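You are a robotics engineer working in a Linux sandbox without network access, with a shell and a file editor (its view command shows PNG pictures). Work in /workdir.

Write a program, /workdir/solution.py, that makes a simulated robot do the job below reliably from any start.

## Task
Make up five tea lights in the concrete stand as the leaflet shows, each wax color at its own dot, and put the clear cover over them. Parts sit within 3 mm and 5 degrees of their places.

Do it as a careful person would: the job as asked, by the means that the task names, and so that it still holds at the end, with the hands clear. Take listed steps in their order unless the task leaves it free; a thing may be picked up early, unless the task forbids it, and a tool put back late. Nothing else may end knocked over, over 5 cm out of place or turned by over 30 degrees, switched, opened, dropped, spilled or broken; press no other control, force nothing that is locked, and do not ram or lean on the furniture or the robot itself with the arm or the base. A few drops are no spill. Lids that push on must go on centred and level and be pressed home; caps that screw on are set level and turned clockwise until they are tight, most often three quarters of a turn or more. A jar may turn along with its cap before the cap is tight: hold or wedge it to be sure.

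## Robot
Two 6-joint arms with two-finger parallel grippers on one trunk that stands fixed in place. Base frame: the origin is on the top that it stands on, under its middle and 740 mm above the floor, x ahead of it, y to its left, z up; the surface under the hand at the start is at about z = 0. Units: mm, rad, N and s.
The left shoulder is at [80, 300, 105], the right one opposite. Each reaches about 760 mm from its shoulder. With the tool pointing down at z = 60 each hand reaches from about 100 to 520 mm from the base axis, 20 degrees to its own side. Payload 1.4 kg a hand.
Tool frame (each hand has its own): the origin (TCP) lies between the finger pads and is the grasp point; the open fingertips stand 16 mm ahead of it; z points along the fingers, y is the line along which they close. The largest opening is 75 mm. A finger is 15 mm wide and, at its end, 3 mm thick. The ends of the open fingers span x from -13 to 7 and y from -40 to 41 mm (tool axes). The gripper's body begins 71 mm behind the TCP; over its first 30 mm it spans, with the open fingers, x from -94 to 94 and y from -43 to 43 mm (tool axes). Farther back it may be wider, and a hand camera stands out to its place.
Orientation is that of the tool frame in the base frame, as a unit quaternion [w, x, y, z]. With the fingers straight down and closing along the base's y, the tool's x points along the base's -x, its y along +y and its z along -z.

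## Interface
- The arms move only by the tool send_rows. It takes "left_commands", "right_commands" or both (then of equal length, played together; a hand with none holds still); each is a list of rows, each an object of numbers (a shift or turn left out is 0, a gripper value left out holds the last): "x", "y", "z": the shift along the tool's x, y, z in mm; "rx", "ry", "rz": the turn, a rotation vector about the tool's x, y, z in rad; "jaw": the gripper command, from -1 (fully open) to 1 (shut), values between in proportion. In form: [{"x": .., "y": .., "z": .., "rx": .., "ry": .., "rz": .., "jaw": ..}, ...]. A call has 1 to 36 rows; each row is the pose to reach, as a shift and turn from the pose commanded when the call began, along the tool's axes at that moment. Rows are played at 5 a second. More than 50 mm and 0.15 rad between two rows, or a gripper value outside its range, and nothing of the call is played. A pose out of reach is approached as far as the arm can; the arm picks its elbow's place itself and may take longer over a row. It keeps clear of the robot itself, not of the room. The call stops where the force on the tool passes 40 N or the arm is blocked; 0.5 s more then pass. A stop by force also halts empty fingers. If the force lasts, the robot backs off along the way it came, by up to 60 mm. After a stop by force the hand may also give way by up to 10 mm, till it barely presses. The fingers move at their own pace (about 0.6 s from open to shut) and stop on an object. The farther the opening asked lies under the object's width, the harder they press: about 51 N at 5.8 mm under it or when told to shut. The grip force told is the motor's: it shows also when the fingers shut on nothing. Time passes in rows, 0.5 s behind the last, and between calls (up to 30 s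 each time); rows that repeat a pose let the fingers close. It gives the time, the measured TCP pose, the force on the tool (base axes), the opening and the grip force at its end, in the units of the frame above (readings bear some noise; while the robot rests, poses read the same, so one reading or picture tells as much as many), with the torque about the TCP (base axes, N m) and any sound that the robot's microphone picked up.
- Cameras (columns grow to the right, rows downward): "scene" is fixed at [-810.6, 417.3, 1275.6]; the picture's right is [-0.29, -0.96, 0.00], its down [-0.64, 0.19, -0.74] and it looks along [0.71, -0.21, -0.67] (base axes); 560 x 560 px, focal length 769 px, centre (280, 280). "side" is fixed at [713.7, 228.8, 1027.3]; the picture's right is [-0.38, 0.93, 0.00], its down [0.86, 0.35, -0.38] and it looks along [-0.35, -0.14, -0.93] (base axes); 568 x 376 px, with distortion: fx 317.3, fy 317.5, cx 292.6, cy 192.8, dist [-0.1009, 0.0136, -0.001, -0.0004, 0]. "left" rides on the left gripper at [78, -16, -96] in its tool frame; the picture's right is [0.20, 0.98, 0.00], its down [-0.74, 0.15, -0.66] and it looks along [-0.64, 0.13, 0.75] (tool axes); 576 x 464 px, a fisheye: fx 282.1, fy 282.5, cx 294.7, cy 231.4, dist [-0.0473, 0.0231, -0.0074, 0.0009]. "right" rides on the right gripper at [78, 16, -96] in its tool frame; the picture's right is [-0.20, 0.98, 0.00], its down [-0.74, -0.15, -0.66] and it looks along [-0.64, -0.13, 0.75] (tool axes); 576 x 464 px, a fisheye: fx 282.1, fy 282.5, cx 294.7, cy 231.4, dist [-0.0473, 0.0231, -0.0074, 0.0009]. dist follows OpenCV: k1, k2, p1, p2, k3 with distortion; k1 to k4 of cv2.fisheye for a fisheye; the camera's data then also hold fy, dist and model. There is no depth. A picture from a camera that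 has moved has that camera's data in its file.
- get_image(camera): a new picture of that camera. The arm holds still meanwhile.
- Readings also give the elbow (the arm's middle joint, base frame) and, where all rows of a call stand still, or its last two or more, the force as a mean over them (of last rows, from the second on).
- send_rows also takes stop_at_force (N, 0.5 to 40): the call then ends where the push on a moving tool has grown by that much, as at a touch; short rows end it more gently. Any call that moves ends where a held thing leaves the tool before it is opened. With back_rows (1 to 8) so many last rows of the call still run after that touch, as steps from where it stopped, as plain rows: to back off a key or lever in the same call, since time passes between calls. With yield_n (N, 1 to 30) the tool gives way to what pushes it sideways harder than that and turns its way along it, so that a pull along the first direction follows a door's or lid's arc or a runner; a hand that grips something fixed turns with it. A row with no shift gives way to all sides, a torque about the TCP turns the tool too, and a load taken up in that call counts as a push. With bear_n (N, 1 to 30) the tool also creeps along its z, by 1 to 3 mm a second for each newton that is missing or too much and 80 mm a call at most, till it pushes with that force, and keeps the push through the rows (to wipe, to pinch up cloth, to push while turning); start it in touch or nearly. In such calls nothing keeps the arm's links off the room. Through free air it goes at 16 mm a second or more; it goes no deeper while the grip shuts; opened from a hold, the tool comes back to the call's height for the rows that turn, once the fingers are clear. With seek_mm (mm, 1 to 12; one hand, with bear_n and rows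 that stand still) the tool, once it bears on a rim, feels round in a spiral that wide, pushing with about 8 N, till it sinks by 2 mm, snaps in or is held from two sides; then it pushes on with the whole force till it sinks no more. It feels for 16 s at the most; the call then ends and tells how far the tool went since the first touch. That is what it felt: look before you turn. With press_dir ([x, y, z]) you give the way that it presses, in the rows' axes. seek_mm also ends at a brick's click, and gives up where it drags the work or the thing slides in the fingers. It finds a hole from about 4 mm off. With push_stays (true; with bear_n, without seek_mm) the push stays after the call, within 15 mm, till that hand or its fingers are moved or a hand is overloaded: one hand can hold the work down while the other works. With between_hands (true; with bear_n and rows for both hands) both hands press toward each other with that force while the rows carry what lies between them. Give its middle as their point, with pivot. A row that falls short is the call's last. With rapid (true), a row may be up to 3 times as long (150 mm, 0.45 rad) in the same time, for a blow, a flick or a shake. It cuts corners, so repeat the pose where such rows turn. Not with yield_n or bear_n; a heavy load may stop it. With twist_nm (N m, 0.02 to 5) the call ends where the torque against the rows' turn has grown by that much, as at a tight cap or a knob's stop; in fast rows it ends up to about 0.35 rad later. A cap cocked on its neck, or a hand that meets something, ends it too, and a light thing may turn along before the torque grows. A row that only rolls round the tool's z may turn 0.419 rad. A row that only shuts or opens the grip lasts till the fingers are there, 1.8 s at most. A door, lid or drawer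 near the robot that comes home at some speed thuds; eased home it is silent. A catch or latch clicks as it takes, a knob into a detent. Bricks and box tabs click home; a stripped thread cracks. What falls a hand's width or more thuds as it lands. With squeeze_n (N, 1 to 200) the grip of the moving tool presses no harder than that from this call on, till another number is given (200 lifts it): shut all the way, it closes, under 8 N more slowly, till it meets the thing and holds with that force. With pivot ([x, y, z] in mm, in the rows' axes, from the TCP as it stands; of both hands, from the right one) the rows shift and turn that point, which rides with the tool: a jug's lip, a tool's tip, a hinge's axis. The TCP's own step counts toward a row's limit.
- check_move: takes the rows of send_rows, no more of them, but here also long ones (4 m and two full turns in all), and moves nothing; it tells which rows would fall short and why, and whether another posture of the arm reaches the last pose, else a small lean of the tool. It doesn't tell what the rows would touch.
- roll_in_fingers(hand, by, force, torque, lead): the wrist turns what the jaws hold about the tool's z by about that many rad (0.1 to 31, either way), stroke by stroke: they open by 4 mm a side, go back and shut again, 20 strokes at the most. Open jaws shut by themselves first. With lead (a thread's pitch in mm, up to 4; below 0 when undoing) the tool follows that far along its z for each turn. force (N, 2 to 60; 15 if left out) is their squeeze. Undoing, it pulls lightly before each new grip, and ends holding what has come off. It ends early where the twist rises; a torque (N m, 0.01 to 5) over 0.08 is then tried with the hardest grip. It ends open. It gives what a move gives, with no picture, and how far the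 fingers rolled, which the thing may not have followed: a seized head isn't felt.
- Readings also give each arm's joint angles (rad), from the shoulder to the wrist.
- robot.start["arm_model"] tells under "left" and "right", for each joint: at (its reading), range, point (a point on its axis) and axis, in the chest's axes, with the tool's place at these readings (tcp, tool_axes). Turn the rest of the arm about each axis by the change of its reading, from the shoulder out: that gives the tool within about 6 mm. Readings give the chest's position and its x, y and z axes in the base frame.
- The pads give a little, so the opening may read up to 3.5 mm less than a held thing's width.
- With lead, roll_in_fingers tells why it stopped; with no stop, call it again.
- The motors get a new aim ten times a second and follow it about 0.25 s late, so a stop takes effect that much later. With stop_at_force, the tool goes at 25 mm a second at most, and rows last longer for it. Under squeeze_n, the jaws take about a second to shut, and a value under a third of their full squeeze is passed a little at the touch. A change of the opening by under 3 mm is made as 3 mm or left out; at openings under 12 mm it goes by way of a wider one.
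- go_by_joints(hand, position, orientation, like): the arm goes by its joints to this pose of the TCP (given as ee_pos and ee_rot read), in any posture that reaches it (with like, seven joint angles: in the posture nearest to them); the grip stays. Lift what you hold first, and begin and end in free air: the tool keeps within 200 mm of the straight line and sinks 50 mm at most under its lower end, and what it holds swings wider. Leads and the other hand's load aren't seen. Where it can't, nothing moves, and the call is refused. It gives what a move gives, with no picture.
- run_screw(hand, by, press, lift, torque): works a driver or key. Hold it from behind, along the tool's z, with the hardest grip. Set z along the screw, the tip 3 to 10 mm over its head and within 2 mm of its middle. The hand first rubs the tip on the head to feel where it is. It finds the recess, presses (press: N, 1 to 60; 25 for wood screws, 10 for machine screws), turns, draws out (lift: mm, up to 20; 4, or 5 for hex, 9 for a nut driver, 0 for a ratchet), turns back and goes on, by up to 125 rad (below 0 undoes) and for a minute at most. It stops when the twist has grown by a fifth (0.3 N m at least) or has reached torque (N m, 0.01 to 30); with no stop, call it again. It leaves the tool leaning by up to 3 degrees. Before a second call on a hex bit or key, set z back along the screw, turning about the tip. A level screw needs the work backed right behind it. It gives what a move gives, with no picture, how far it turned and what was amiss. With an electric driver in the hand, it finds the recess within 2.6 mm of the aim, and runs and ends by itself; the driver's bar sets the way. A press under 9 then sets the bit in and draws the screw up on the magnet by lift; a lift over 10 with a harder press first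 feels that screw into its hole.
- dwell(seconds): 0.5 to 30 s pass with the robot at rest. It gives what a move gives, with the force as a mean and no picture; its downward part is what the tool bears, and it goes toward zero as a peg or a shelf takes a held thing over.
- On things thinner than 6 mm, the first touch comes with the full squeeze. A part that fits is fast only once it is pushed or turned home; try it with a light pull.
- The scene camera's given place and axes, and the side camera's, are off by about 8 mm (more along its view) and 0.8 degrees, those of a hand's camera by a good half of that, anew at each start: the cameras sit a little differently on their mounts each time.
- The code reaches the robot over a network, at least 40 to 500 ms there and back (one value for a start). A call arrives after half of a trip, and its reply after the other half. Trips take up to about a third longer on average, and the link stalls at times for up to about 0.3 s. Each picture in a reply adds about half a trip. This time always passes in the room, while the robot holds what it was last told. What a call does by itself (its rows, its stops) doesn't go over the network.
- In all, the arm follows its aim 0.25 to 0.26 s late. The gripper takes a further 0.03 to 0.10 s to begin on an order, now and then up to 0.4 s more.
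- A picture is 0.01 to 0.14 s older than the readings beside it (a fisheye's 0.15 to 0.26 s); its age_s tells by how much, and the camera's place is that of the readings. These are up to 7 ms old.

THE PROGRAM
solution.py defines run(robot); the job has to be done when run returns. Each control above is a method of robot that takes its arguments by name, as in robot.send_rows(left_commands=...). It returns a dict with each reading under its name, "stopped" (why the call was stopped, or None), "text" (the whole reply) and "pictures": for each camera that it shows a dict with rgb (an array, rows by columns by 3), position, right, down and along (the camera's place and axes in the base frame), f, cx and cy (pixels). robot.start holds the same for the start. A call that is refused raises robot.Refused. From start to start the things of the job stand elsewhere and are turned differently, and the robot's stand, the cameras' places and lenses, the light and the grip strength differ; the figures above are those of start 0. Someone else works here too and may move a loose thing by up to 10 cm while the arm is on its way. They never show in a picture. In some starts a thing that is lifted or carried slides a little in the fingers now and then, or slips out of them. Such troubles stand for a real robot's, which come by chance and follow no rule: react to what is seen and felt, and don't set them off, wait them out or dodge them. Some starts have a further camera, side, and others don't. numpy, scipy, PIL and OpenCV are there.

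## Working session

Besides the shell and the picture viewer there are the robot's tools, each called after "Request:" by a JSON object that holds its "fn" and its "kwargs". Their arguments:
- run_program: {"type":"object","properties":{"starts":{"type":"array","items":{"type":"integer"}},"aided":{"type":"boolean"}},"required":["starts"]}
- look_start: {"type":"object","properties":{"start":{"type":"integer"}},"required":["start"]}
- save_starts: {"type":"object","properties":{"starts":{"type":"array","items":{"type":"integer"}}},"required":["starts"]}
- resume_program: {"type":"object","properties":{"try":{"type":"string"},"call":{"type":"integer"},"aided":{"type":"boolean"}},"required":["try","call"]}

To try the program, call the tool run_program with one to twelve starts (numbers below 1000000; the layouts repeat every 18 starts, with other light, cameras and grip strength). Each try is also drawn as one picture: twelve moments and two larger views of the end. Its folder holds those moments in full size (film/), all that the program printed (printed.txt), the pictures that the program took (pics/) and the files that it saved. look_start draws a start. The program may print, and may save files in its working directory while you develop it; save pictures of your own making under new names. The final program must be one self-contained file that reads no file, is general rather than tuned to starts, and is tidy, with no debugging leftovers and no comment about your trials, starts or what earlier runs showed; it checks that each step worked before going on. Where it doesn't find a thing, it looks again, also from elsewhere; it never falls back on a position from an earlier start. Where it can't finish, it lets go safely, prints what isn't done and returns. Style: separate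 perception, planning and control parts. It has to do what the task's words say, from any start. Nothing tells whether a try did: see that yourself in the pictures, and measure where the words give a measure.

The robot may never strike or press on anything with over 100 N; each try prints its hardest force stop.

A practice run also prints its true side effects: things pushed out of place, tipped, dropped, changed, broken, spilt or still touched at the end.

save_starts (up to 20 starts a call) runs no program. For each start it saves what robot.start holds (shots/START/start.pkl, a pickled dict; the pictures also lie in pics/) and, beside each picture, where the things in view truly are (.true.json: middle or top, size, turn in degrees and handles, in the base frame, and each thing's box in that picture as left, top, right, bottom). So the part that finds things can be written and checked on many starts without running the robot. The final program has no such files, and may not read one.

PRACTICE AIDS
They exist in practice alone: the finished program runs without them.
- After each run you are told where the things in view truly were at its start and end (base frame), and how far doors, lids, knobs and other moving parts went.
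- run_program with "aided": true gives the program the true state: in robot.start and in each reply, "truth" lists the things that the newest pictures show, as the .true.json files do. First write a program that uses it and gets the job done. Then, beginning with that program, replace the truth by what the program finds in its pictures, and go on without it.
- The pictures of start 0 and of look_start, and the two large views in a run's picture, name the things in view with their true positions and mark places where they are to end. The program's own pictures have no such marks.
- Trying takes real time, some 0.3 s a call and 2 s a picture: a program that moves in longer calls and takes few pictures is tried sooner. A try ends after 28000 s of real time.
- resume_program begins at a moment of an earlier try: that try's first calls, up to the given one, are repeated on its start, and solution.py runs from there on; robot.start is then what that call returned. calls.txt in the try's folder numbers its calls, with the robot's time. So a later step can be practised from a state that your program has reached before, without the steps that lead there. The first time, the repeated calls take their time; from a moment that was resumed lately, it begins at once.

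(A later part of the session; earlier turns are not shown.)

```bash
cd /workdir; sed -n 28,75p src/s2_pictures.py; cat src/s5_scene.py src/s5_sight.py
```

```text
        if camera.fisheye:
            rows, columns = np.indices(self.clear.shape)
            self.clear[np.hypot(columns - camera.centre[0], rows - camera.centre[1]) > FISHEYE_RADIUS] = 0

    def through(self, pose):
        """The same view, with the camera's pose given in another frame."""
        view = object.__new__(View)
        view.__dict__.update(self.__dict__, layers=self.layers, camera=self.camera.at(pose))
        return view

    def hide_polygon(self, points, margin):
        corners = np.clip(self.camera.project(points), -3000, 3000).round().astype(np.int32)
        cv2.fillPoly(self.clear, [corners], 0)
        cv2.polylines(self.clear, [corners], True, 0, 2 * margin)

    def hide_hull(self, points, margin):
        self.hide_polygon(points[cv2.convexHull(self.camera.project(points).astype(np.float32), returnPoints=False).ravel()], margin)

    def hide_spheres(self, centres, radii):
        local = self.camera.pose.local(centres)
        for place, pixel, radius in zip(local, self.camera.pixels(local), radii):
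            if place[2] > 20.0 and norm(place) > 1.5 * radius:
                size = 1.1 * self.camera.focal[0] * radius / (norm(place) if self.camera.fisheye else place[2])
                cv2.circle(self.clear, (int(pixel[0]), int(pixel[1])), int(size), 0, -1)

    def hide_leaflet(self, pose, margin):
        foot, top, _ = LEAFLET + [0.0, -margin, 0.0]
        side = np.array([LEAFLET_WIDTH / 2 + margin, 0.0, 0.0])
        points = pose(polyline([foot - side, foot + side, top + side, top - side], 15.0, True))
        local = self.camera.pose.local(points)
        if (local[:, 2] > -0.2 * norm(local)).sum() > 2:
            self.hide_polygon(points[local[:, 2] > -0.2 * norm(local)], 2)

    def hide_gripper(self, tool, opening, margin=3):
        """Masks the fingers and body of the hand that carries the camera."""
        for side in (-1, 1):
            finger = (FINGER + [0.0, opening / 2, 0.0]) * [1, side, 1]
            foot = [[0.0, side * (opening / 2 + 27.0), -75.0], [0.0, side * (opening / 2 - 2.0), -75.0]]
            self.hide_polygon(tool(polyline(np.vstack([finger, foot]), 15.0, True)), margin)
        body = [[-90, -52, -54], [-90, 52, -54], [8, 70, -58], [20, 90, -110], [30, 0, -190], [20, -90, -110], [8, -70, -58]]
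        self.hide_polygon(tool(polyline(body, 15.0, True)), margin)

    def colours(self, pixels, image=None):
        pixels = np.asarray(pixels, np.float32)
        image = self.rgb if image is None else image
        flat = pixels.reshape(-1, 2)
        width = 1024
        padded = np.zeros(((len(flat) // width + 1) * width, 2), np.float32)
from s4_estimate import *  # dev
# ======================================================================================
# Perception, part 5: the map of the table
# ======================================================================================

LAYERS = ("cup", "wick", "wax")  # what goes into each pocket, in this order
FOUND, ABSENT, UNCLEAR = "found", "absent", "unclear"
GONE = 2  # so many looks in a row must lack a thing
WIDEST = {"cup": 18.0, "wick": 20.0, "wax": 45.0, "stand": 36.0, "cover": 20.0}  # how far off a thing is still known again
ROUND_FREEDOM = [5.0, 5.0, 2.0, 0.004, 0.004, 0.001]
LONG_FREEDOM = [5.0, 5.0, 5.0, 0.03, 0.03, 0.05]
CELLS = grid(np.arange(-100.0, 860.0, 25.0), np.arange(-700.0, 760.0, 25.0), [0.0])[:, :, 0]


@dataclass
class Shot:
    """A hand camera's view, with the posture that it was taken in."""
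    hand: str
    q: np.ndarray
    slack: float
    view: View


class Scene:
    """What is known of the things on the table, and of the parts in the stand."""

    def __init__(self, start, estimate):
        self.estimate = estimate
        self.things = []
        self.lights = [[] for _ in POCKETS]  # the parts in each pocket, from the bottom up
        self.dots = np.zeros((len(POCKETS), len(HUES)))  # votes for the colour of each pocket's dot
        self.carried, self.covered = None, False
        self.open_view, self.busy_view = {}, {}  # what each camera can see, with its hand open or holding a part
        for hand in HANDS:
            picture, tool = start["pictures"][hand], estimate.tool(hand)
            estimate.sight(hand, None, fit_fingers(View(picture, estimate.camera(hand)), tool, start[hand + "_opening"]))
            self.open_view[hand], self.busy_view[hand] = (View(picture, estimate.camera(hand)) for _ in range(2))
            self.open_view[hand].hide_gripper(estimate.tool(hand), FULL_OPENING)
            self.busy_view[hand].hide_spheres(estimate.tool(hand)([[0.0, 0.0, FINGERTIP]]), [28.0])
            for opening in (0.0, 35.0):
                self.busy_view[hand].hide_gripper(estimate.tool(hand), opening)
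        overviews = {name: self._masked(picture, name if name in HANDS else None, FULL_OPENING)
                     for name, picture in start["pictures"].items()}
        self.leaflet = None
        self.place_leaflet(list(overviews.values()))
        self.looks, self.grey_looks = np.zeros(CELLS.shape[:2]), np.zeros(CELLS.shape[:2])
        self.table = self._table_cells(overviews["scene"])

    def _table_cells(self, view):
        """The cells in reach that an overview doesn't show to be off the table."""
        view.hide_leaflet(self.leaflet, 10.0)
        maybe = (~view.shows(CELLS) | is_grey(view, CELLS, 0.3)).astype(np.uint8)
        in_reach = np.min([norm(CELLS - ARM_BASE[hand]) for hand in HANDS], 0) < 800.0
        beside = self.leaflet.local(CELLS)
        return (cv2.dilate(maybe, np.ones((3, 3))) > 0) & in_reach & (leaflet_distance(beside) > 0.0) & (beside[..., 1] < 130.0)

    def place_leaflet(self, views):
        robot = np.vstack([robot_spheres(hand, self.estimate.joints(hand))[0] for hand in HANDS])
        self.leaflet = find_leaflet(views, robot, self.leaflet)

    def _masked(self, picture, carrier, opening):
        view = View(picture, self.estimate.camera(carrier) if carrier else Camera(picture))
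        view.hide_spheres(*mast_spheres())
        for hand in HANDS:
            if hand == carrier:
                view.hide_gripper(self.estimate.tool(hand), opening)
                view.hide_spheres(*column_spheres(hand))
            else:
                centres, radii = robot_spheres(hand, self.estimate.joints(hand))
                view.hide_spheres(centres, radii + 8.0)
        return view

    def shot(self, hand, picture, opening):
        view = self._masked(picture, hand, opening)
        view.hide_leaflet(self.leaflet, 8.0)
        return Shot(hand, self.estimate.q[hand], self.estimate.slack[hand], view)

    # ---- what the map tells

    def of_kind(self, kind):
        """The things of a kind on the table, save those that are missed at their places."""
        return [thing for thing in self.things if thing.kind == kind and thing.misses < GONE]

    def one(self, kind):
        return next(iter(self.of_kind(kind)), None)

    @property
    def filled(self):
        return [len(parts) for parts in self.lights]

    @property
    def seated(self):
        return [part for parts in self.lights for part in parts]

    def lacking(self, kind):
        """How many more things of a kind there should be on the table."""
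        wanted = sum(level <= LAYERS.index(kind) for level in self.filled) if kind in LAYERS else 1
        return wanted - len(self.of_kind(kind)) - (self.carried is not None and self.carried.kind == kind)

    def pocket(self, pocket):
        """Where the next part goes: the middle of the pocket, or of the cup in it."""
        parts = self.lights[pocket]
        return at_height(parts[0].place if parts else self.one("stand").pose([POCKETS[pocket], 0.0, 0.0]), 0.0)

    def pockets_for(self, thing):
        """The pockets that are ready for a part; a wax blank has only the one with its colour."""
        pockets = [pocket for pocket, level in enumerate(self.filled) if level <= LAYERS.index(thing.kind)]
        if thing.kind == "wax":
            blanks = [thing] + [blank for blank in self.of_kind("wax") if blank is not thing]
            likeness = unit(np.array([blank.votes for blank in blanks])) @ unit(self.dots[pockets]).T
            pockets = [pockets[k] for row, k in zip(*linear_sum_assignment(-likeness)) if row == 0 and likeness[0, k] > 0.3]
        return [pocket for pocket in pockets if self.filled[pocket] == LAYERS.index(thing.kind)]

    def solids(self, without=()):
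        """Upright cylinders (x, y, top, radius) and boxes (pose, top) that stand for all but some things."""
        things = [thing for thing in self.things + self.seated if thing not in without]
        cylinders = [(*(thing.place + HEIGHT[thing.kind] * UP), 2.5 if thing.kind == "wick" else RADIUS[thing.kind] + 0.6)
                     for thing in things if thing.kind in RADIUS]
        return np.reshape(cylinders, (-1, 4)), [(thing.pose, HEIGHT[thing.kind]) for thing in things if thing.kind not in RADIUS]

    def room(self, place, without=None):
        """Distance of a place from the nearest known thing."""
        distances = [leaflet_distance(self.leaflet.local(place)) + 10.0, norm(place[:2]) - 45.0]
        for thing in self.things:
            local = thing.pose.local(place)[:2]
            if thing is not without and thing.misses < GONE:
                distances.append(norm(local) - RADIUS[thing.kind] if thing.kind in RADIUS else box_distance(np.abs(local) - OUTLINE))
        return min(distances)

    def bare_places(self):
        """Places with bare table all round."""
        bare = cv2.erode((self.grey_looks > 0.6 * self.looks).astype(np.uint8), np.ones((3, 3))) > 0
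        return [place for place in CELLS[bare] if all(bearing(hand, place)[1] > 170.0 for hand in HANDS)]

    # ---- what the hands change

    def take(self, thing):
        self.things.remove(thing)
        self.carried = thing

    def put(self, pose):
        """The carried thing now stands on the table."""
        self.estimate.loosen(self.carried, 3.0, pose)
        self.things.append(self.carried)
        self.carried = None

    def seat(self, pocket):
        """The carried part now sits in a pocket."""
        part = self.estimate.add(self.carried.kind, Pose(self.one("stand").pose.local(self.pocket(pocket))), 1.0)
        part.stand, self.carried = self.one("stand"), None
        self.lights[pocket].append(part)
        self.estimate.loosen(part.stand, 0.3)
        return part

    # ---- what the pictures tell

    def outline(self, kind, pose, eye, thing=None):
        """The edges of a thing at a pose that other things leave in sight, and their share of them all."""
        local_eye, seated = pose.local(eye), thing is not None and thing.stand is not None
        if kind in RADIUS:
            whole = part_outline(kind, local_eye, seated)
        else:
            whole = stand_outline(local_eye, self.filled) if kind == "stand" else cover_outline(local_eye)
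        hiding = [(other.place + HEIGHT[other.kind] * UP, RADIUS[other.kind])
                  for other in self.of_kind("cup") + self.of_kind("wax") if other is not thing]
        if kind != "stand" and not seated and self.one("stand"):
            hiding += [(self.one("stand").pose([along, 0.0, 32.0 if self.seated else 18.0]), 27.0)
                       for along in np.linspace(-100.0, 100.0, 9)]
        part = unhidden(whole, local_eye, [(*pose.local(top), radius) for top, radius in hiding])
        return part, len(part) / max(len(whole), 1)

    def match(self, view, kind, pose, reach, thing=None):
        """Fits a thing within `reach` of a pose. Returns the verdict and the fit."""
        eye = view.camera.pose.p
        distance, height = norm(eye - pose.p), eye[2] - pose.p[2]
        steep_enough = height > distance * (0.25 if distance < 200.0 else 0.4 if kind in RADIUS else 0.3)
        if distance > (240.0 if pose.p[2] else 380.0 if kind == "wick" else 480.0) or not steep_enough:
            return UNCLEAR, None
        least = 0.45 if kind in RADIUS and thing else 0.55 if kind in RADIUS else 0.14 if thing and distance < 220.0 else 0.3
        outline, share = self.outline(kind, pose, eye, thing)
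        if len(outline) < 8 or share * view.shows(pose(outline.points)).mean() < least:
            return UNCLEAR, None
        if kind in RADIUS:
            found = fit(view, outline, search(view, outline, pose, reach), ROUND_FREEDOM)
        else:
            pose = search(view, outline, pose, reach, reach / 250.0)
            found = fit(view, self.outline(kind, pose, eye, thing)[0], pose, LONG_FREEDOM, (4.0, 3.0, 2.0, 1.5))
        found.seen *= share
        if found.seen > least and self._bears_out(view, kind, found, thing is not None):
            mistakable = kind == "stand" and reach > 12.0 and self._ends_there(view, found.pose) < 0.45
            return UNCLEAR if mistakable else FOUND, found
        plain = found.seen > (0.85 if kind in RADIUS else 0.5) and distance < 300.0 and height > 0.55 * distance
        return ABSENT if plain and found.support < (0.45 if kind in ("cup", "stand") else 0.55) else UNCLEAR, found

    def _ends_there(self, view, pose):
        """How much better the stand's ends fit than they would a pocket farther out, where much else fits as well."""
        margins = []
        for end in (-1.0, 1.0):
            fits = []
            for tried in (pose, pose @ Pose(end * POCKETS[3] * heading(0.0))):
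                outline = stand_outline(tried.local(view.camera.pose.p), self.filled)
                fits.append(fit(view, outline[end * outline.points[:, 0] > 74.0], tried, [0.5] * 3 + [0.001] * 3, (2.0,)))
            if min(found.seen for found in fits) > 0.35:
                margins.append(fits[0].support - fits[1].support)
        return min(margins, default=0.0)

    @staticmethod
    def _bears_out(view, kind, found, expected):
        if kind == "wick":
            stem = stem_contrast(view, found.pose)
            return found.support > 0.75 and (stem is None or stem > 0.06)
        if kind in RADIUS and not expected:
            top = found.pose(HEIGHT[kind] * UP)
            around = circle(top, RADIUS[kind] + 8.0, BRIGHT, 16).points
            if colour_votes(view, top, 10.0)[1] != (kind == "wax") or is_grey(view, around, 0.3).mean() < 0.4 * (kind == "cup"):
                return False
        if kind in RADIUS:
            return found.support > (0.55 if kind == "cup" else 0.7)
        return found.support > (0.6 if kind == "stand" else 0.7) and len(found.outline) > (30 if kind == "stand" else 25)

    def track(self, shot, thing):
        """Looks for a thing at its place, and takes in what is seen."""
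        view, estimate = shot.view, self.estimate
        view.camera = estimate.camera(shot.hand)
        scale = norm(view.camera.pose.p - thing.place) / view.camera.focal[0]
        reach = np.clip(3.5 * scale * estimate.doubt(shot.hand, thing) + 2.0, 4.0, WIDEST[thing.kind])
        verdict, found = self.match(view, thing.kind, thing.pose, reach, thing)
        if verdict == FOUND and thing.votes.any() and reach > 12.0:
            votes = colour_votes(view, found.pose(HEIGHT["wax"] * UP), 10.0)[0]
            verdict = FOUND if unit(votes) @ unit(thing.votes) > 0.7 else UNCLEAR
        if verdict == FOUND and not self._take_in(shot, thing, found):
            verdict = UNCLEAR
            if found.support > 0.75 and found.seen > 0.4 and not thing.stand:
                estimate.loosen(thing, 3.0)
                verdict = FOUND if self._take_in(shot, thing, found) else UNCLEAR
        thing.misses += verdict == ABSENT
        return verdict

    def _take_in(self, shot, thing, found):
        view = shot.view
        if not self.estimate.sight(shot.hand, thing, found, 0.5 if thing.kind in ("cup", "cover") or thing.stand else 0.25):
            return False
        view.camera = self.estimate.camera(shot.hand)
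        thing.hits += found.support * (200.0 / norm(view.camera.pose.p - thing.place)) ** 2
        thing.misses = 0
        if thing.kind == "wax":
            thing.votes += colour_votes(view, thing.place + HEIGHT["wax"] * UP, 10.0)[0]
        for pocket, level in enumerate(self.filled if thing.kind == "stand" else []):
            if not level:
                self.dots[pocket] += colour_votes(view, thing.pose([POCKETS[pocket], 0.0, FLOOR]), 5.0)[0]
        return True

    def _enter(self, kind, pose, spread=40.0):
        """Puts a thing on the map. It is taken for the nearest one of its kind that is missed, if there is one."""
        missed = [thing for thing in self.things if thing.kind == kind and thing.misses >= GONE]
        if not missed:
            self.things.append(self.estimate.add(kind, pose, spread))
            return self.things[-1]
        thing = min(missed, key=lambda thing: norm(thing.place - pose.p))
        self.estimate.loosen(thing, spread, pose)
        thing.votes, thing.hits, thing.misses = 0.0 * thing.votes, 0.0, 0
        return thing

    def discover(self, shot, kind):
        """Adds the things of a kind that a shot shows and the map lacks."""
        view = shot.view
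        view.camera = self.estimate.camera(shot.hand)
        if kind == "stand":
            pose, score = stand_place(view)
            for old in [thing for thing in self.things if thing.kind == kind]:
                pose = on_table(*pose.p[:2], old.pose.yaw + wrap(pose.yaw - old.pose.yaw, np.pi))
            verdict, found = self.match(view, kind, pose, 14.0) if score > (0.5 if self.seated else 0.7) else (UNCLEAR, None)
            if verdict == FOUND and found.support > 0.78:
                self._take_in(shot, self._enter(kind, found.pose), found)
            return
        for place in wax_places(view) if kind == "wax" else ring_places(view, kind):
            near = norm(place - view.camera.pose.p) < 400.0 and self.table[norm(CELLS - place) < 30.0].any()
            if near and self.room(place, self.one("cover")) > RADIUS[kind] - 5.0:
                verdict, found = self.match(view, kind, Pose(place), 6.0 if kind == "wax" else 2.0)
                if verdict == FOUND:
                    self._take_in(shot, self._enter(kind, found.pose), found)

    def replay(self, shots):
        """Goes through shots with each arm's posture recalled, and then returns to the present ones."""
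        estimate = self.estimate
        present = {hand: (estimate.q[hand], estimate.slack[hand]) for hand in HANDS}
        for shot in shots:
            estimate.recall(shot.hand, shot.q, shot.slack)
            yield shot
            shot.view.shed()
        for hand in HANDS:
            estimate.recall(hand, *present[hand])

    def update(self, shot):
        """Tracks all things in a shot, the easiest first. Returns the verdict on each."""
        order = ("stand", "wax", "wick", "cup", "cover")
        verdicts = {thing: self.track(shot, thing) for thing in sorted(self.things, key=lambda thing: order.index(thing.kind))}
        if self.one("stand"):
            verdicts.update({part: self.track(shot, part) for part in self.seated if part.kind != "wick"})
        return verdicts

    def observe(self, shot):
        """Tracks what is on the map and adds what it lacks. Returns the verdict on each thing."""
        verdicts = self.update(shot)
        for kind in ("stand", *LAYERS):
            if self.lacking(kind) > 0 and (kind == "stand" or self.one("stand")):
                self.discover(shot, kind)
        return verdicts

    def survey(self, shots):
        """Fills the map from shots. Stand and wax, which can't be mistaken, first settle the arms' errors."""
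        for kinds in (("stand",), ("wax",), ("cup", "wick")):
            kinds = [kind for kind in kinds if self.lacking(kind) > 0]
            for shot in self.replay(shots if kinds else []):
                self.update(shot)
                for kind in kinds:
                    if kind != "stand" or self.lacking(kind):
                        self.discover(shot, kind)
        if self.lacking("cover"):
            pose, score = cover_place([shot.view for shot in shots], np.array([380.0, 80.0, 0.0]), 520.0)
            if score > 0.3:
                self._enter("cover", pose, 6.0)
        tally = Counter()
        for shot in self.replay(shots):
            for thing, verdict in self.update(shot).items():
                tally[thing] += (verdict == FOUND) - (verdict == ABSENT)
            shown = shows_well(shot.view, shot.view.camera, CELLS)
            self.looks += shown
            self.grey_looks += shown & is_grey(shot.view, CELLS, 0.55)
        self.things = [thing for thing in self.things if tally[thing] >= 0 or thing.kind == "stand"]
        for kind in LAYERS:
            for thing in sorted(self.of_kind(kind), key=lambda thing: thing.hits)[:max(-self.lacking(kind), 0)]:
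                self.things.remove(thing)
from s5_scene import *  # dev
# ======================================================================================
# Perception, part 6: parts in the fingers and in the stand
# ======================================================================================

PADS = Pose(R=turn(0, np.pi / 2))  # takes the tool frame to one in which the pads lie level
SLIP_FREEDOM = [4.0, 4.0, 0.4, 0.01, 0.01, 0.15]


@dataclass(eq=False)
class Load:
    """A part in the fingers. Its foot's pose is kept in the frame of the hand's camera."""
    kind: str
    seen: Pose

    def fit(self, view, seat, reach, swing):
        """Fits a round part that may have slid between the pads. The fit's pose is in the camera's frame."""
        view = view.through(PADS @ seat)
        pose = view.camera.pose @ self.seen
        pose = search(view, part_outline(self.kind, pose.local(view.camera.pose.p)), pose, reach, swing)
        found = fit(view, part_outline(self.kind, pose.local(view.camera.pose.p)), pose, SLIP_FREEDOM)
        found.pose = view.camera.pose.inverse() @ found.pose
        return found

    def hide(self, view):
        """Masks the part in a view of its hand's camera."""
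        if self.kind in RADIUS:
            foot = circle(0.0 * UP, RADIUS[self.kind] + 1.0, BRIGHT, 24).points
            top = foot * (0.2 if self.kind == "wick" else 1.0) + HEIGHT[self.kind] * UP
            view.hide_hull((view.camera.pose @ self.seen)(np.vstack([foot, top])), 3)
```

```bash
cd /workdir; cat src/s6_planning.py src/s6_transfers.py
```

```text
from s5_sight import *  # dev
# ======================================================================================
# Planning, part 1: clearances, routes and viewpoints
# ======================================================================================

TRAVEL_GAP = 12.0
UNREACHABLE = -1000.0


def other(hand):
    return HANDS[1 - HANDS.index(hand)]


def sphere_gaps(centres, radii, others, other_radii):
    """The least gap between each batch entry's spheres and some other spheres."""
    squares = (centres**2).sum(-1)[..., None] + (others**2).sum(-1) - 2.0 * centres @ others.T
    return ((np.sqrt(np.maximum(squares, 0.0)) - other_radii).min(-1) - radii).min(-1)


def fixture_gaps(leaflet, centres, radii):
    """The least gap between each batch entry's spheres and the table, the leaflet, the wall behind it and the mast."""
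    beside = leaflet.local(centres)
    wall = LEAFLET[2, 1] + 25.0 - beside[..., 1] - 0.08 * np.abs(beside[..., 0])
    gaps = np.min([centres[..., 2], leaflet_distance(beside) - 8.0, wall], 0) - radii
    return np.minimum(gaps.min(-1), sphere_gaps(centres, radii, *mast_spheres()))


def stance(hand, angle, out, height, pitch=0.0, roll=0.0):
    """A TCP pose by its bearing from the arm's base, its lean outward and its roll."""
    return Pose(ARM_BASE[hand] + out * heading(angle) + height * UP, tool_axes(angle, pitch) @ turn(2, roll))


@cache
def rest_pose(leaflet, hand):
    """A folded posture that leaves the middle of the table to the other arm."""
    outward = 1.0 if hand == "left" else -1.0
    poses = [stance(hand, outward * angle, 200.0, 170.0, 0.12) for angle in np.arange(0.9, -1.0, -0.05)]
    return max(poses, key=lambda pose: min(fixture_gaps(leaflet, *robot_spheres(hand, inverse(hand, pose), column=False)), 25.0))


class Space:
    """What one arm has to keep clear of, with the opening and the load (spheres) that it has.

    The other arm is taken to be where it is, or at rest if the move is planned `ahead`.
    """

    def __init__(self, scene, hand, opening, load=None, without=(), ahead=False):
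        self.scene, self.hand = scene, hand
        self.cylinders, self.boxes = scene.solids(without)
        q = inverse(other(hand), rest_pose(scene.leaflet, other(hand))) if ahead else scene.estimate.joints(other(hand))
        self.other_arm = robot_spheres(other(hand), q)
        self.centres, self.radii = gripper_spheres(hand, opening)
        if load is not None:
            self.centres, self.radii = np.vstack([self.centres, load[0]]), np.r_[self.radii, load[1]]

    def angles(self, poses):
        return self.scene.estimate.angles_for(self.hand, poses)

    def gaps(self, poses):
        """The least room left at each of a batch of TCP poses."""
        q = self.angles(poses)
        gaps, reached = np.full(len(q), UNREACHABLE), joint_margin(q) > 0.0
        if reached.any():
            gaps[reached] = self._gaps(poses[reached], q[reached])
        return gaps

    def _gaps(self, poses, q):
        arm, arm_radii = arm_spheres(self.hand, q)
        gripper = self.centres @ poses.R.transpose(0, 2, 1) + poses.p[:, None]
        centres, radii = np.concatenate([arm, gripper], 1), np.r_[arm_radii, self.radii]
        gaps = [gripper[..., 2]]
        for x, y, top, radius in self.cylinders:
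            gaps.append(box_distance(np.stack([norm(gripper[..., :2] - [x, y]) - radius, gripper[..., 2] - top], -1)))
        for pose, top in self.boxes:
            gaps.append(box_distance(np.abs(pose.local(gripper)) - [*OUTLINE, top]))
        own = norm(gripper[:, :, None] - arm[:, None, :8]) - arm_radii[:8] - self.radii[:, None]
        return np.min([(np.min(gaps, 0) - self.radii).min(1), fixture_gaps(self.scene.leaflet, centres, radii),
                       sphere_gaps(centres, radii, *self.other_arm) - 22.0, own.min((1, 2)),
                       sphere_gaps(gripper, self.radii, *column_spheres(self.hand)) - 3.0], 0)


def sweep(hand, start, goal, step):
    """Poses that lead from start to goal round the arm's base, each within a row of the last."""
    (turn_from, out_from), (turn_to, out_to) = bearing(hand, start.p), bearing(hand, goal.p)
    axes = turn(2, -turn_from) @ start.R
    spin = to_rotvec(turn(2, -turn_to) @ goal.R @ axes.T)
    roll = inverse(hand, goal)[5] - inverse(hand, start)[5]
    if abs(roll) > 0.8 * np.pi and (spin @ axes[:, 2]) * roll < 0:
        spin -= 2 * np.pi * unit(spin)
    swing = turn_to - turn_from
    length = norm(np.array([swing * max(out_from, out_to), out_to - out_from, goal.p[2] - start.p[2]]))
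    count = int(max(length / step, (abs(swing) + norm(spin)) / 0.135)) + 1
    poses = []
    for share in np.arange(1, count + 1) / count:
        angle = turn_from + share * swing
        place = ARM_BASE[hand] + (out_from + share * (out_to - out_from)) * heading(angle)
        height = start.p[2] + share * (goal.p[2] - start.p[2])
        poses.append(Pose(at_height(place, height), turn(2, angle) @ from_rotvec(share * spin) @ axes))
    return poses


def leant(space, pose):
    """The pose, leant outward as far as the joints need."""
    if joint_margin(space.angles(pose)) > 0.0:
        return pose
    across = heading(bearing(space.hand, pose.p)[0] - np.pi / 2)
    poses = batch([Pose(pose.p, from_rotvec(lean * across) @ pose.R) for lean in np.arange(0.0, 0.8, 0.02)])
    return poses[np.argmax(joint_margin(space.angles(poses)) > 0.005)]


def route(space, start, goal, step=30.0):
    """Poses of a clear way from start to goal, as low and direct as there is one, or None."""
    hand = space.hand

    def stop_over(pose, height, reach):
        angle, out = bearing(hand, pose.p)
        return leant(space, Pose(at_height(ARM_BASE[hand] + min(out, reach) * heading(angle), height), pose.R))

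    ends = np.maximum(space.gaps(batch([start, goal])), -60.0)
    if ends[1] < -6.0:
        return None
    top = max(start.p[2], goal.p[2])
    best, best_spare = None, -TRAVEL_GAP / 2
    for rise, reach in [(None, None), *itertools.product((0.0, 20.0, 50.0, 100.0, 170.0), (np.inf, 500.0, 380.0, 260.0))]:
        stops = [] if rise is None else [stop_over(pose, top + rise, reach) for pose in (start, goal)]
        poses = [leant(space, pose) for origin, stop in itertools.pairwise([start, *stops, goal])
                 if norm(origin.step_to(stop)) > 1e-3 for pose in sweep(hand, origin, stop, step)] or [goal]
        way = batch(poses)
        needed = np.minimum(ends[0] + 0.15 * norm(way.p - start.p), ends[1] + 0.15 * norm(way.p - goal.p))
        spare = (space.gaps(way) - np.minimum(needed - 1.0, TRAVEL_GAP)).min()
        if spare >= 0.0:
            return poses
        if spare > best_spare:
            best, best_spare = poses, spare
    return best


def viewpoints(scene, hands, interest, count):
    """For each hand, poses that show most of the cells of interest, above all those seldom seen."""
    rings = [(170.0, 110.0, -0.25), (230.0, 115.0, -0.12), (340.0, 125.0, 0.1), (430.0, 140.0, 0.27),
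             (520.0, 140.0, 0.5), (600.0, 130.0, 0.72)]
    cells, worth = CELLS[interest > 0], interest[interest > 0]
    choices, shown = [], []
    for hand in hands:
        space, camera = Space(scene, hand, FULL_OPENING, ahead=True), scene.estimate.camera(hand)
        poses = batch([leant(space, stance(hand, angle, *ring, roll))
                       for ring in rings for angle in np.arange(-2.1, 2.11, 0.21) for roll in (-1.2, -0.5, 0.0, 0.5, 1.2)])
        for index in np.flatnonzero(space.gaps(poses) > 25.0):
            eye = poses[index] @ scene.estimate.seat(hand)
            halfway = scene.leaflet.local((cells + eye.p) / 2)
            choices.append((hand, poses[index]))
            shown.append(shows_well(scene.open_view[hand], camera.at(eye), cells) & (leaflet_distance(halfway) > 0.0))
    chosen = {hand: [] for hand in hands}
    shown = np.array(shown, float)
    for _ in range(count if choices else 0):
        best = np.argmax(shown @ worth)
        if shown[best] @ worth > 0.0:
            chosen[choices[best][0]].append(choices[best][1])
            worth = worth * (1.0 - 0.65 * shown[best])
            shown[best] = 0.0
    return {hand: sorted(poses, key=lambda pose: bearing(hand, pose.p)[0]) for hand, poses in chosen.items()}
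from s6_planning import *  # dev
# ======================================================================================
# Planning, part 2: how to take hold of a part and where to put it
# ======================================================================================

# A cup is pinched by its wall, as it would buckle if it were squeezed across.
WALL = 19.3
OPEN_FOR = {"cup": 17.0, "wick": 20.0, "wax": 50.0, "cover": FULL_OPENING}
RELEASE_TO = {"cup": 13.0, "wick": 13.0, "wax": 43.0, "cover": 72.0}
BITE = {"cup": 9.0, "wick": 7.0, "wax": 7.0, "cover": 20.0}  # how far below a part's top the fingertips go
DEEP_BITE = {"cup": 11.0, "wick": 14.0, "wax": 12.0}  # the same, where it goes down on the table again
RELEASE_HEIGHT = {"cup": 12.5, "wick": 12.8, "wax": 22.0, "cover": LEDGE}  # of a part's foot, in the stand
AIM_HEIGHT = {"cup": 23.0, "wick": 24.0, "wax": 47.0, "cover": 26.0}  # where it is lined up
CARRY_HEIGHT = {"cup": 42.0, "wick": 42.0, "wax": 54.0, "cover": 52.0}  # where it comes in over the stand
YAWS = np.radians(np.arange(0.0, 360.0, 12.0))
PITCHES = np.radians(np.arange(-15.0, 50.0, 3.0))
NO_WAY = 1000.0


@dataclass
class Transfer:
    """One hand takes a part at `hold`, the TCP's pose from the part's foot."""
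    hand: str
    hold: Pose
    cost: float
    spot: np.ndarray = None  # a place on the table, if the part can't go straight into the stand


def holds(kind, hand, bite, yaws=YAWS, along=0.0):
    """TCP poses relative to a part's foot, for each pitch and yaw."""
    pitch, yaw = grid(PITCHES, yaws).reshape(-1, 2).T
    axes = tool_axes(yaw, pitch)
    middle = np.stack([-2.0 + 4.0 * np.clip(pitch / 0.5, -1.0, 1.0), 0.0 * pitch, FINGERTIP - 0.4 + 0.0 * pitch], -1)
    if kind == "cup":
        middle[:, 1] = -WALL if hand == "left" else WALL
        along = -2.0 * (1.0 - pitch[:, None] / 0.37)
    return Pose((HEIGHT[kind] - bite) * UP + along * heading(yaw) - (axes @ middle[..., None])[..., 0], axes)


def far_holds(toward):
    """TCP poses that reach farthest: one finger over a cup's near rim, the other outside under it."""
    pitch, yaw, roll = grid(np.radians(np.arange(30.0, 67.0, 2.0)), toward + np.linspace(-0.3, 0.3, 7), [-1.0, 1.0]).reshape(-1, 3).T
    axes = tool_axes(yaw, pitch) @ turn(2, roll * np.pi / 2)
    lower_tip = np.stack([-1.5 + 0.0 * roll, -np.sign(axes[:, 2, 1]) * OPEN_FOR["cup"] / 2, FINGERTIP + 0.0 * roll], -1)
    return Pose(7.0 * UP - (WALL + 2.5) * heading(yaw) - (axes @ lower_tip[..., None])[..., 0], axes)


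def turned(hold, yaws):
    return Pose(turn(2, yaws) @ hold.p, turn(2, yaws) @ hold.R)


def backed_off(poses, distance):
    """Poses drawn back, halfway between along the fingers and straight up."""
    return poses.shifted(distance * unit(UP - poses.R[..., 2]))


def load_spheres(kind, pose):
    """Spheres that cover a part with its foot at `pose` in the tool frame."""
    if kind == "cover":
        centres, radius = grid(np.linspace(-112.0, 112.0, 12), [-15.0, 15.0], [15.0, 28.0]).reshape(-1, 3), 17.0
    elif kind == "wick":
        centres, radius = np.vstack([circle(3.0 * UP, 4.0, BRIGHT, 4).points, 12.0 * UP]), 4.0
    else:
        centres, radius = circle(HEIGHT[kind] / 2 * UP, RADIUS[kind] - 10.0, BRIGHT, 6).points, 12.0
    return pose(centres), np.full(len(centres), radius)


def pose_costs(space, stages, least_gap=1.5):
    """How awkward a move through the stages is, for each entry of the batches."""
    gaps = np.min([space.gaps(poses) for poses in stages], 0)
    q = np.array([space.angles(poses) for poses in stages])
    strain = np.maximum(0.1 - joint_margin(q), 0.0).max(0) * 8.0 + np.maximum(0.7 - q[..., 2], 0.0).max(0) * 3.0
    return np.where(gaps > least_gap, 0.3 * np.maximum(7.0 - gaps, 0.0) + strain + 0.1 * np.abs(q[0, :, 5]), NO_WAY)


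def table_costs(scene, hand, thing, place, hold):
    """Costs of taking a part from a place on the table, or of putting it there."""
    space = Space(scene, hand, OPEN_FOR[thing.kind], without=[thing], ahead=True)
    return pose_costs(space, [backed_off(hold.shifted(place), distance) for distance in (0.0, 15.0, 32.0)])


def blindness(scene, hand, poses):
    """How little of the stand the hand's camera sees past its fingers and their load, at each TCP pose."""
    marks = scene.one("stand").pose(grid(np.linspace(-120.0, 120.0, 11), [-24.0, 24.0], [HEIGHT["stand"]]).reshape(-1, 3))
    local = scene.estimate.seat(hand).local((marks - poses.p[:, None]) @ poses.R)
    view = scene.busy_view[hand]
    shown = (view.colours(view.camera.pixels(local), view.clear) > 0) * np.minimum(130.0 / norm(local), 1.0) ** 2
    return np.maximum(1.0 - shown.sum(1) / 8.0, 0.0)


def pocket_costs(scene, hand, kind, pocket, hold):
    space = Space(scene, hand, RELEASE_TO[kind], without=scene.lights[pocket], ahead=True)
    heights = (RELEASE_HEIGHT[kind], AIM_HEIGHT[kind], max(AIM_HEIGHT[kind], 36.0))
    stages = [hold.shifted(scene.pocket(pocket) + height * UP) for height in heights]
    return pose_costs(space, stages) + 3.0 * blindness(scene, hand, stages[1])


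def cover_costs(scene, hand, hold):
    space = Space(scene, hand, FULL_OPENING, without=scene.of_kind("cover"), ahead=True)
    return pose_costs(space, [hold.shifted(scene.one("stand").place + height * UP) for height in (LEDGE, CARRY_HEIGHT["cover"] - 4.0)])


def join(hand, hold, take, put, pitch_cost, spot=None):
    """The cheapest transfer, given the costs of taking and of putting by pitch and yaw."""
    take, put = take.reshape(len(PITCHES), -1), put.reshape(len(PITCHES), -1)
    costs = take.min(1) + put.min(1) + pitch_cost * np.abs(PITCHES + 0.05)
    best = costs.argmin()
    return Transfer(hand, hold[best * take.shape[1] + take[best].argmin()], costs[best], spot)


def cheapest(transfers):
    return min(transfers, key=lambda transfer: transfer.cost)


def free_spots(scene, thing, hands):
    """Free places on the table in easy reach of the hands, the best first."""
    spots = np.reshape([place for place in scene.bare_places() if norm(place - thing.place) > 40.0], (-1, 3))
    room = np.array([scene.room(spot, thing) for spot in spots])
    stretch = np.max([np.abs(norm(spots - ARM_BASE[hand]) - 330.0) for hand in hands], 0)
    costs = np.maximum(75.0 - room, 0.0) * 4.0 + np.maximum(stretch - 70.0, 0.0) * 2.0 + 0.2 * norm(spots - thing.place)
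    return [spots[index] for index in np.argsort(costs) if room[index] > RADIUS[thing.kind] + 15.0]


def plan_transfer(scene, thing, pocket):
    """The best way to bring a round part to a pocket: straight, or first to a spot on the table."""
    kind = thing.kind
    hold, deep = ({hand: holds(kind, hand, bite[kind]) for hand in HANDS} for bite in (BITE, DEEP_BITE))
    puts = {hand: pocket_costs(scene, hand, kind, pocket, hold[hand]) for hand in HANDS}

    def straight(hand, place):
        return join(hand, hold[hand], table_costs(scene, hand, thing, place, hold[hand]), puts[hand], 8.0)

    best = cheapest([straight(hand, thing.place) for hand in HANDS])
    putter = min(HANDS, key=lambda hand: join(hand, hold[hand], 0.0 * puts[hand], puts[hand], 8.0).cost)
    for hand in HANDS if best.cost > 5.0 else ():
        take = table_costs(scene, hand, thing, thing.place, deep[hand])
        far = far_holds(bearing(hand, thing.place)[0])
        stretch = table_costs(scene, hand, thing, thing.place, far) + 6.0 * (1.0 + far.R[:, 2, 2]) + NO_WAY * (kind != "cup")
        for spot in free_spots(scene, thing, {hand, putter})[:4] if min(*take, *stretch) < NO_WAY else []:
            first = cheapest([join(hand, deep[hand], take, table_costs(scene, hand, thing, spot, deep[hand]), 1.0, spot),
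                              Transfer(hand, far[np.argmin(stretch)], np.min(stretch) + 3.0, spot)])
            first.cost += 2.5 + straight(putter, spot).cost
            best = cheapest([best, first])
    return best if best.cost < NO_WAY else None


def plan_cover(scene, cover):
    """The best way to bring the cover over the stand, held as near its middle as can be."""
    ends, transfers = np.array([0.0, np.pi]), []
    for hand, along in itertools.product(HANDS, (0.0, -12.0, 12.0, -25.0, 25.0, -45.0, 45.0)):
        space = Space(scene, hand, FULL_OPENING, without=[cover], ahead=True)
        hold, fitted = (holds("cover", hand, BITE["cover"], thing.pose.yaw + ends, along) for thing in (cover, scene.one("stand")))
        take = pose_costs(space, [hold.shifted(cover.place + rise * UP) for rise in (0.0, 8.0)])
        transfers.append(join(hand, hold, take + 0.06 * abs(along), cover_costs(scene, hand, fitted), 3.0))
    best = cheapest(transfers)
    return best if best.cost < NO_WAY else None


def plan_put(scene, hand, hold, pocket):
    """The best yaw for the carried part in its pocket, or for the cover on the stand; None if there is none."""
    if scene.carried.kind == "cover":
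        yaws = scene.one("stand").pose.yaw + np.array([0.0, np.pi])
        costs = cover_costs(scene, hand, turned(hold, yaws))
    else:
        yaws, costs = YAWS, pocket_costs(scene, hand, scene.carried.kind, pocket, turned(hold, YAWS))
    return yaws[costs.argmin()] if costs.min() < NO_WAY else None


def plan_set_down(scene, hand, hold, spot=None):
    """A pose on the table for the carried part: at a spot, else at another free one or where it came from."""
    thing = scene.carried
    spots = [] if thing.kind == "cover" else [spot] * (spot is not None) + free_spots(scene, thing, [hand])[:12]
    for place in spots:
        costs = table_costs(scene, hand, thing, place, turned(hold, YAWS))
        if costs.min() < NO_WAY and scene.room(place) > RADIUS[thing.kind] + 10.0:
            return on_table(*place[:2], YAWS[costs.argmin()])
    return thing.pose
```

```bash
cd /workdir; cat src/s7_control.py src/s8_hand.py
```

```text
from s6_transfers import *  # dev
# ======================================================================================
# Control, part 1: one arm's moves and grip
# ======================================================================================

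# Friction leaves each joint up to 0.01 rad off its aim. A small shake that dies away lets it slip home.
SHAKE = np.array([0.008, 0.014, 0.0, 0.0, 0.012, 0.01])
FADE = np.r_[np.arange(1.3, 0.15, -0.1) * np.tile([1.0, -1.0], 6), 0.0]
SETTLING = np.array([0.5, 0.5, 0.5, 0.003, 0.003, 0.003])  # how near its aim the TCP then comes to rest
SAGGING = np.array([0.3, 0.3, 1.2, 0.002, 0.002, 0.002])  # by how much that rest may differ in another posture


class Setback(Exception):
    """A step didn't work."""


def read_pose(reply, hand):
    w, x, y, z = reply[hand + "_ee_rot"]
    return Pose(reply[hand + "_ee_pos"], Rotation.from_quat([x, y, z, w]).as_matrix())


def shake_at(hand, q, sideways):
    """Amplitudes of the shake; those of shoulder, elbow and wrist pitch leave the TCP in its place."""
    origins, _ = link_frames(hand, q)
    levers = (origins[-1] - np.array(origins[:3])) @ turn(2, q[0])
    still = np.cross(levers[:, 0], levers[:, 2])
    amplitudes = SHAKE * sideways
    amplitudes[1:4] = np.clip(SHAKE[1] * still / still[0], -0.035, 0.035)
    return amplitudes


class Arm:
    """Moves one hand to true poses, through the estimate of its errors."""

    def __init__(self, robot, hand, estimate):
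        self.robot, self.hand, self.estimate = robot, hand, estimate
        self.reply = robot.start
        self.aim, self.doubt = self.reading, (8.0 * SETTLING) ** 2  # the pose last commanded, and its variances

    @property
    def reading(self):
        return read_pose(self.reply, self.hand)

    @property
    def tool(self):
        return self.estimate.tool(self.hand)

    @property
    def opening(self):
        return max(self.reply[self.hand + "_opening"], 0.0)

    @property
    def gripping(self):
        return self.reply[self.hand + "_gripper_force"] > 3.0

    @property
    def looseness(self):
        """How many times less exactly the arm keeps its height at its present reach than near its base."""
        return 1.0 + max(bearing(self.hand, self.reading.p)[1] - 330.0, 0.0) / 80.0

    def play(self, aims, opening=None, **options):
        """Sends poses, in the readings' terms, as rows. Returns why the call was stopped, if it was."""
        for first in range(0, len(aims), 36):
            rows = []
            for aim in aims[first:first + 36]:
                step = self.aim.inverse() @ aim
                rows.append(dict(zip(("x", "y", "z", "rx", "ry", "rz"), np.r_[step.p, to_rotvec(step.R)].tolist())))
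                if opening is not None:
                    rows[-1]["jaw"] = float(1.0 - 2.0 * opening / FULL_OPENING)
            self.reply = self.robot.send_rows(**{self.hand + "_commands": rows}, **options)
            self.estimate.follow(self.hand, self.reading)
            lag = self.reading.step_to(aim)
            short = norm(lag[:3] / [1.0, 1.0, np.sqrt(self.looseness)]) > 14.0 or norm(lag[3:]) > 0.12
            stopped = self.reply["stopped"] or ("it fell short" if short else None)
            if stopped:
                self.aim, self.doubt = self.reading, (8.0 * SETTLING) ** 2
                return stopped
            self.aim = aim
        return None

    def move(self, aims, opening=None):
        stopped = self.play(aims, opening)
        if stopped:
            raise Setback(f"the {self.hand} arm was stopped on its way ({stopped})")

    def travel(self, poses, opening=None):
        """Follows a route through free air, and slows down at its end so that the arm doesn't swing on."""
        aims = [self.aim]
        for pose in poses:
            change = aims[-1].step_to(self.estimate.reading_for(self.hand, pose))
            count = int(max(norm(change[:3]) / 48.0, norm(change[3:]) / 0.145)) + 1
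            aims += [aims[-1].nudged(change * (k + 1) / count) for k in range(count)]
        last = aims[-2].step_to(aims[-1])
        self.move(aims[1:-1] + [aims[-2].nudged(share * last) for share in (0.55, 0.85, 1.0, 1.0)], opening)
        self.doubt = np.minimum(self.doubt + SAGGING**2, np.maximum(self.doubt, (2.0 * SAGGING) ** 2))

    def glide(self, pose, sideways=True):
        """Moves straight and exactly to a pose near by, shaking the joints free of their friction.

        Returns whether it got there, rather than being held up by something under the hand.
        """
        goal = self.estimate.reading_for(self.hand, pose)
        change = self.aim.step_to(goal)
        count = int(max(norm(change[:3]) / 10.0, norm(change[3:]) / 0.05)) + 1
        way = [self.aim.nudged(change * (k + 1) / count) for k in range(count)]
        lead, way = way[:-3], way[-3:] + [goal] * len(FADE)
        amplitudes = shake_at(self.hand, inverse(self.hand, goal), sideways)
        self.move(lead + [forward(self.hand, inverse(self.hand, aim) + share * amplitudes) for aim, share in zip(way, FADE)])
        self.estimate.shake(self.hand, sideways)
        miss = self.aim.step_to(self.reading)
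        scatter = SETTLING * [1.0, 1.0, self.looseness, 1.0, 1.0, 1.0]
        if change[2] < -3.0 and miss[2] > 1.5 + 3.0 * np.sqrt(self.doubt[2] + scatter[2] ** 2):
            return False
        gain = self.doubt / (self.doubt + (scatter * (1.0 if sideways else 2.0)) ** 2)
        self.aim, self.doubt = self.aim.nudged(gain * miss), (1.0 - gain) * self.doubt + (0.25 * SETTLING) ** 2
        return True

    def grip(self, opening, squeeze=200.0, rows=2):
        """Sets the opening, or with None only reads it."""
        self.play([self.aim] * rows, opening, **({} if opening is None else {"squeeze_n": squeeze}))
        return self.opening
from s7_control import *  # dev
# ======================================================================================
# Control, part 2: one hand's skills, each checked by its camera
# ======================================================================================

TRAVEL_HEIGHT = 50.0  # nothing on the table stands this tall
SQUEEZE = {"cup": 8.0, "wick": 8.0, "wax": 8.0, "cover": 14.0}
HELD_OPENING = {"cup": (1.5, 8.0), "wick": (0.6, 3.5), "wax": (33.0, 37.5), "cover": (54.0, 60.0)}


class Hand:
    """Takes an arm to places, and picks and puts parts with it."""

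    def __init__(self, robot, name, scene):
        self.robot, self.name, self.scene = robot, name, scene
        self.arm = Arm(robot, name, scene.estimate)
        self.load = None
        self.parked = False

    @property
    def held(self):
        """The pose of the load's foot in the tool frame."""
        return self.scene.estimate.seat(self.name) @ self.load.seen

    def carrying(self, pose):
        """The tool pose that has the load's foot at a pose."""
        return pose @ self.held.inverse()

    def space(self, opening=None):
        load = load_spheres(self.load.kind, self.held) if self.load else None
        return Space(self.scene, self.name, self.arm.opening if opening is None else opening, load)

    # ---- moving

    def go(self, pose, opening=None):
        space = self.space(opening)
        way = route(space, self.arm.tool, leant(space, pose))
        if way is None:
            raise Setback(f"the {self.name} arm has no clear way")
        self.parked = False
        self.arm.travel(way, opening)

    def park(self):
        if not self.parked:
            self.go(rest_pose(self.scene.leaflet, self.name))
            self.parked = True

    def withdraw(self):
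        """Draws the fingers back and up, or their load straight up, above all things."""
        space, start = self.space(), self.arm.tool
        height = TRAVEL_HEIGHT + 3.0 - ((start @ self.held).p if self.load else start([0.0, 0.0, FINGERTIP]))[2]
        rises = np.linspace(0.0, height, int(height / 13.0) + 2)[1:] if height > 4.0 else []
        if len(rises):
            self.arm.travel([leant(space, start.shifted(rise * UP) if self.load else backed_off(start, rise)) for rise in rises])

    # ---- looking

    def shoot(self):
        picture = self.robot.get_image(camera=self.name)["pictures"][self.name]
        return self.scene.shot(self.name, picture, self.arm.opening)

    def look(self):
        """Takes a picture into the map. Returns the things that it shows at their places."""
        shot = self.shoot()
        if self.load:
            self.load.hide(shot.view)
        return {thing for thing, verdict in self.scene.observe(shot).items() if verdict == FOUND}

    def sight(self, thing):
        """Looks for a thing at its place on the map; the stand may also show by the parts in it."""
        marks = {thing, *self.scene.seated} if thing.kind == "stand" else {thing}
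        if not (marks & self.look() or marks & self.look()):
            thing.misses = GONE
        if thing.misses >= GONE:
            raise Setback(f"the {thing.kind} isn't seen where it was")

    def line_up(self, thing, goal, within, sideways=True):
        """Corrects the hand till its camera shows it at goal(), a pose that goes by the thing."""
        for attempt in range(5):
            if not self.arm.glide(leant(self.space(), goal()), sideways or attempt > 0):
                raise Setback(f"the {self.name} hand met something on its way down")
            self.sight(thing)
            if norm((self.arm.tool.p - goal().p) * [1.0, 1.0, 0.6]) < within * (1.0 + 0.2 * attempt):
                return

    # ---- picking

    def approach(self, thing, hold):
        """Brings the open fingers round a part on the table."""
        tips = hold([0.0, 0.0, FINGERTIP])[2] - abs(hold.R[2, 1]) * OPEN_FOR[thing.kind] / 2

        def above(distance):
            return backed_off(hold.shifted(thing.place), distance)

        self.go(above(TRAVEL_HEIGHT - tips), OPEN_FOR[thing.kind])
        self.sight(thing)
        self.line_up(thing, lambda: above(HEIGHT[thing.kind] + 5.0 - tips), 2.0)
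        self.line_up(thing, lambda: above(0.0), 1.2, sideways=False)

    def grasp(self, kind):
        least, most = HELD_OPENING[kind]
        if not least < self.arm.grip(0.0, SQUEEZE[kind], rows=6) < most:
            raise Setback(f"the fingers didn't close on the {kind}")

    def take_up(self, thing, pose):
        self.scene.take(thing)
        self.load = Load(thing.kind, self.scene.estimate.camera(self.name).pose.inverse() @ pose)
        self.withdraw()
        self.look()

    def pick(self, thing, hold):
        """Takes a round part from the table and lifts it."""
        if abs(hold.R[2, 1]) > 0.1:
            return self.pick_far(thing, hold)
        self.approach(thing, hold)
        self.grasp(thing.kind)
        self.scene.estimate.loosen(thing, 2.0)
        self.sight(thing)
        self.take_up(thing, on_table(*thing.place[:2]))

    def pick_far(self, cup, hold):
        """Tips a cup toward the robot with one finger on its rim, till its wall lies between the pads, and lifts it."""
        self.approach(cup, hold)
        start, slope = hold.shifted(cup.place), np.arcsin(abs(hold.R[2, 1]))
        pull = -HEIGHT["cup"] * np.sin(slope - 0.35) * unit(at_height(hold.R[:, 2], 0.0))
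        self.scene.estimate.loosen(cup, 6.0)
        self.arm.travel([start.shifted(max(share, 0.0) * pull - 9.0 * UP * min(1.0 + share, 1.0)) for share in np.linspace(-0.5, 1.0, 13)])
        self.shoot()  # dev
        self.grasp("cup")
        self.shoot()  # dev
        foot = [-2.0, np.sign(hold.R[2, 1]) * WALL, FINGERTIP - 7.0 + HEIGHT["cup"]]
        self.take_up(cup, self.arm.tool @ Pose(foot, tool_axes(0.0)))
        self.load.seen = self.load.fit(self.shoot().view, self.scene.estimate.seat(self.name), 6.0, 0.15).pose

    def pick_cover(self, cover, hold):
        """Measures the cover from beyond its corners, where its edges show, and lifts it."""
        hold, seen = on_table(0.0, 0.0, -cover.pose.yaw) @ hold, set()
        for side in (-45.0, 45.0):
            self.go(cover.pose @ hold.shifted(turn(2, facing(hold)) @ [-85.0, side, 45.0]), FULL_OPENING)
            self.arm.glide(self.arm.tool)
            seen |= self.look()
        self.go(cover.pose @ Pose(30.0 * UP) @ hold)
        self.arm.glide(leant(self.space(), cover.pose @ Pose(24.0 * UP) @ hold))
        self.look()
        if cover not in seen or cover.misses:
            cover.misses = GONE
            raise Setback("the cover isn't seen where it was")
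        self.arm.glide(cover.pose @ hold)
        self.look()
        self.grasp("cover")
        tool = self.arm.tool
        middle = cover.place + tool.R[:, 1] * ((at_height(tool.p, 0.0) - cover.place) @ tool.R[:, 1])
        self.take_up(cover, on_table(*middle[:2], cover.pose.yaw + wrap(facing(tool) - cover.pose.yaw, np.pi)))

    # ---- putting

    def release(self, opening):
        self.arm.grip(opening)
        self.load = None

    def put_down(self, pose):
        """Stands the load on the table."""
        thing = self.scene.carried
        self.go(self.carrying(pose.shifted(TRAVEL_HEIGHT * UP)))
        self.look()
        if self.scene.room(pose.p) < RADIUS.get(thing.kind, OUTLINE[1]):
            raise Setback(f"the spot for the {thing.kind} is taken")
        self.arm.glide(self.carrying(pose.shifted(8.0 * UP)))
        self.arm.glide(self.carrying(pose.shifted(0.5 * UP)), sideways=False)
        self.release(OPEN_FOR[thing.kind])
        self.scene.put(pose)
        self.withdraw()
        self.look()

    def put_in(self, pocket, yaw):
        """Lowers a round load into a pocket of the stand and lets go of it."""
        scene, kind, stand = self.scene, self.load.kind, self.scene.one("stand")

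        def over(height):
            return self.carrying(Pose(scene.pocket(pocket) + height * UP, turn(2, yaw)))

        self.go(over(CARRY_HEIGHT[kind]))
        self.sight(stand)
        self.line_up(stand, lambda: over(AIM_HEIGHT[kind]), 0.8)
        lowest = RELEASE_HEIGHT[kind]
        if kind == "wax":
            lowest = max(lowest, FLOOR + HEIGHT["cup"] + 2.0 - over(0.0)([[-7.5, 0.0, 14.7], [4.9, 0.0, 16.7]])[:, 2].min())
        self.line_up(stand, lambda: over(lowest), 0.7 if kind == "wick" else 2.0, sideways=False)
        self.release(RELEASE_TO[kind])
        part = scene.seat(pocket)
        self.withdraw()
        if part not in self.look() and kind != "wick":
            print("unverified", kind, pocket)

    def put_cover(self, yaw):
        """Hooks one corner of the cover over the stand's block, draws it snug and lets the cover down level."""
        stand = self.scene.one("stand")

        def over(height, aside=0.0, tilt=0.0):
            frame = on_table(*stand.place[:2], yaw + wrap(stand.pose.yaw - yaw, np.pi))
            return self.carrying(frame @ Pose((aside, aside, height), turn(0, -tilt)))

        self.go(over(CARRY_HEIGHT["cover"]))
        self.sight(stand)
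        self.line_up(stand, lambda: over(CARRY_HEIGHT["cover"] - 4.0), 1.5)
        self.line_up(stand, lambda: over(AIM_HEIGHT["cover"], 2.0, 0.07), 1.0)
        self.arm.glide(over(13.0, 2.0, 0.07), sideways=False)
        self.look()
        self.arm.glide(over(12.0, -1.5, 0.07))
        self.look()
        self.arm.glide(over(7.0, -1.0))
        self.look()
        self.release(RELEASE_TO["cover"])
        self.scene.carried, self.scene.covered = None, True
        self.withdraw()
        self.look()

    def recover(self):
        """After a setback: lets go of what hasn't been lifted, gives up a load that is lost, and gets clear."""
        if self.load:
            least, most = HELD_OPENING[self.load.kind]
            if not least < self.arm.grip(None) < most:
                thing = self.scene.carried
                self.scene.put((self.arm.tool @ self.held))
                thing.misses, self.load = GONE, None
        elif self.arm.tool.p[2] < TRAVEL_HEIGHT + FINGERTIP:
            self.arm.grip(min(self.arm.opening + 12.0, FULL_OPENING) if self.arm.gripping else None)
        self.withdraw()
```

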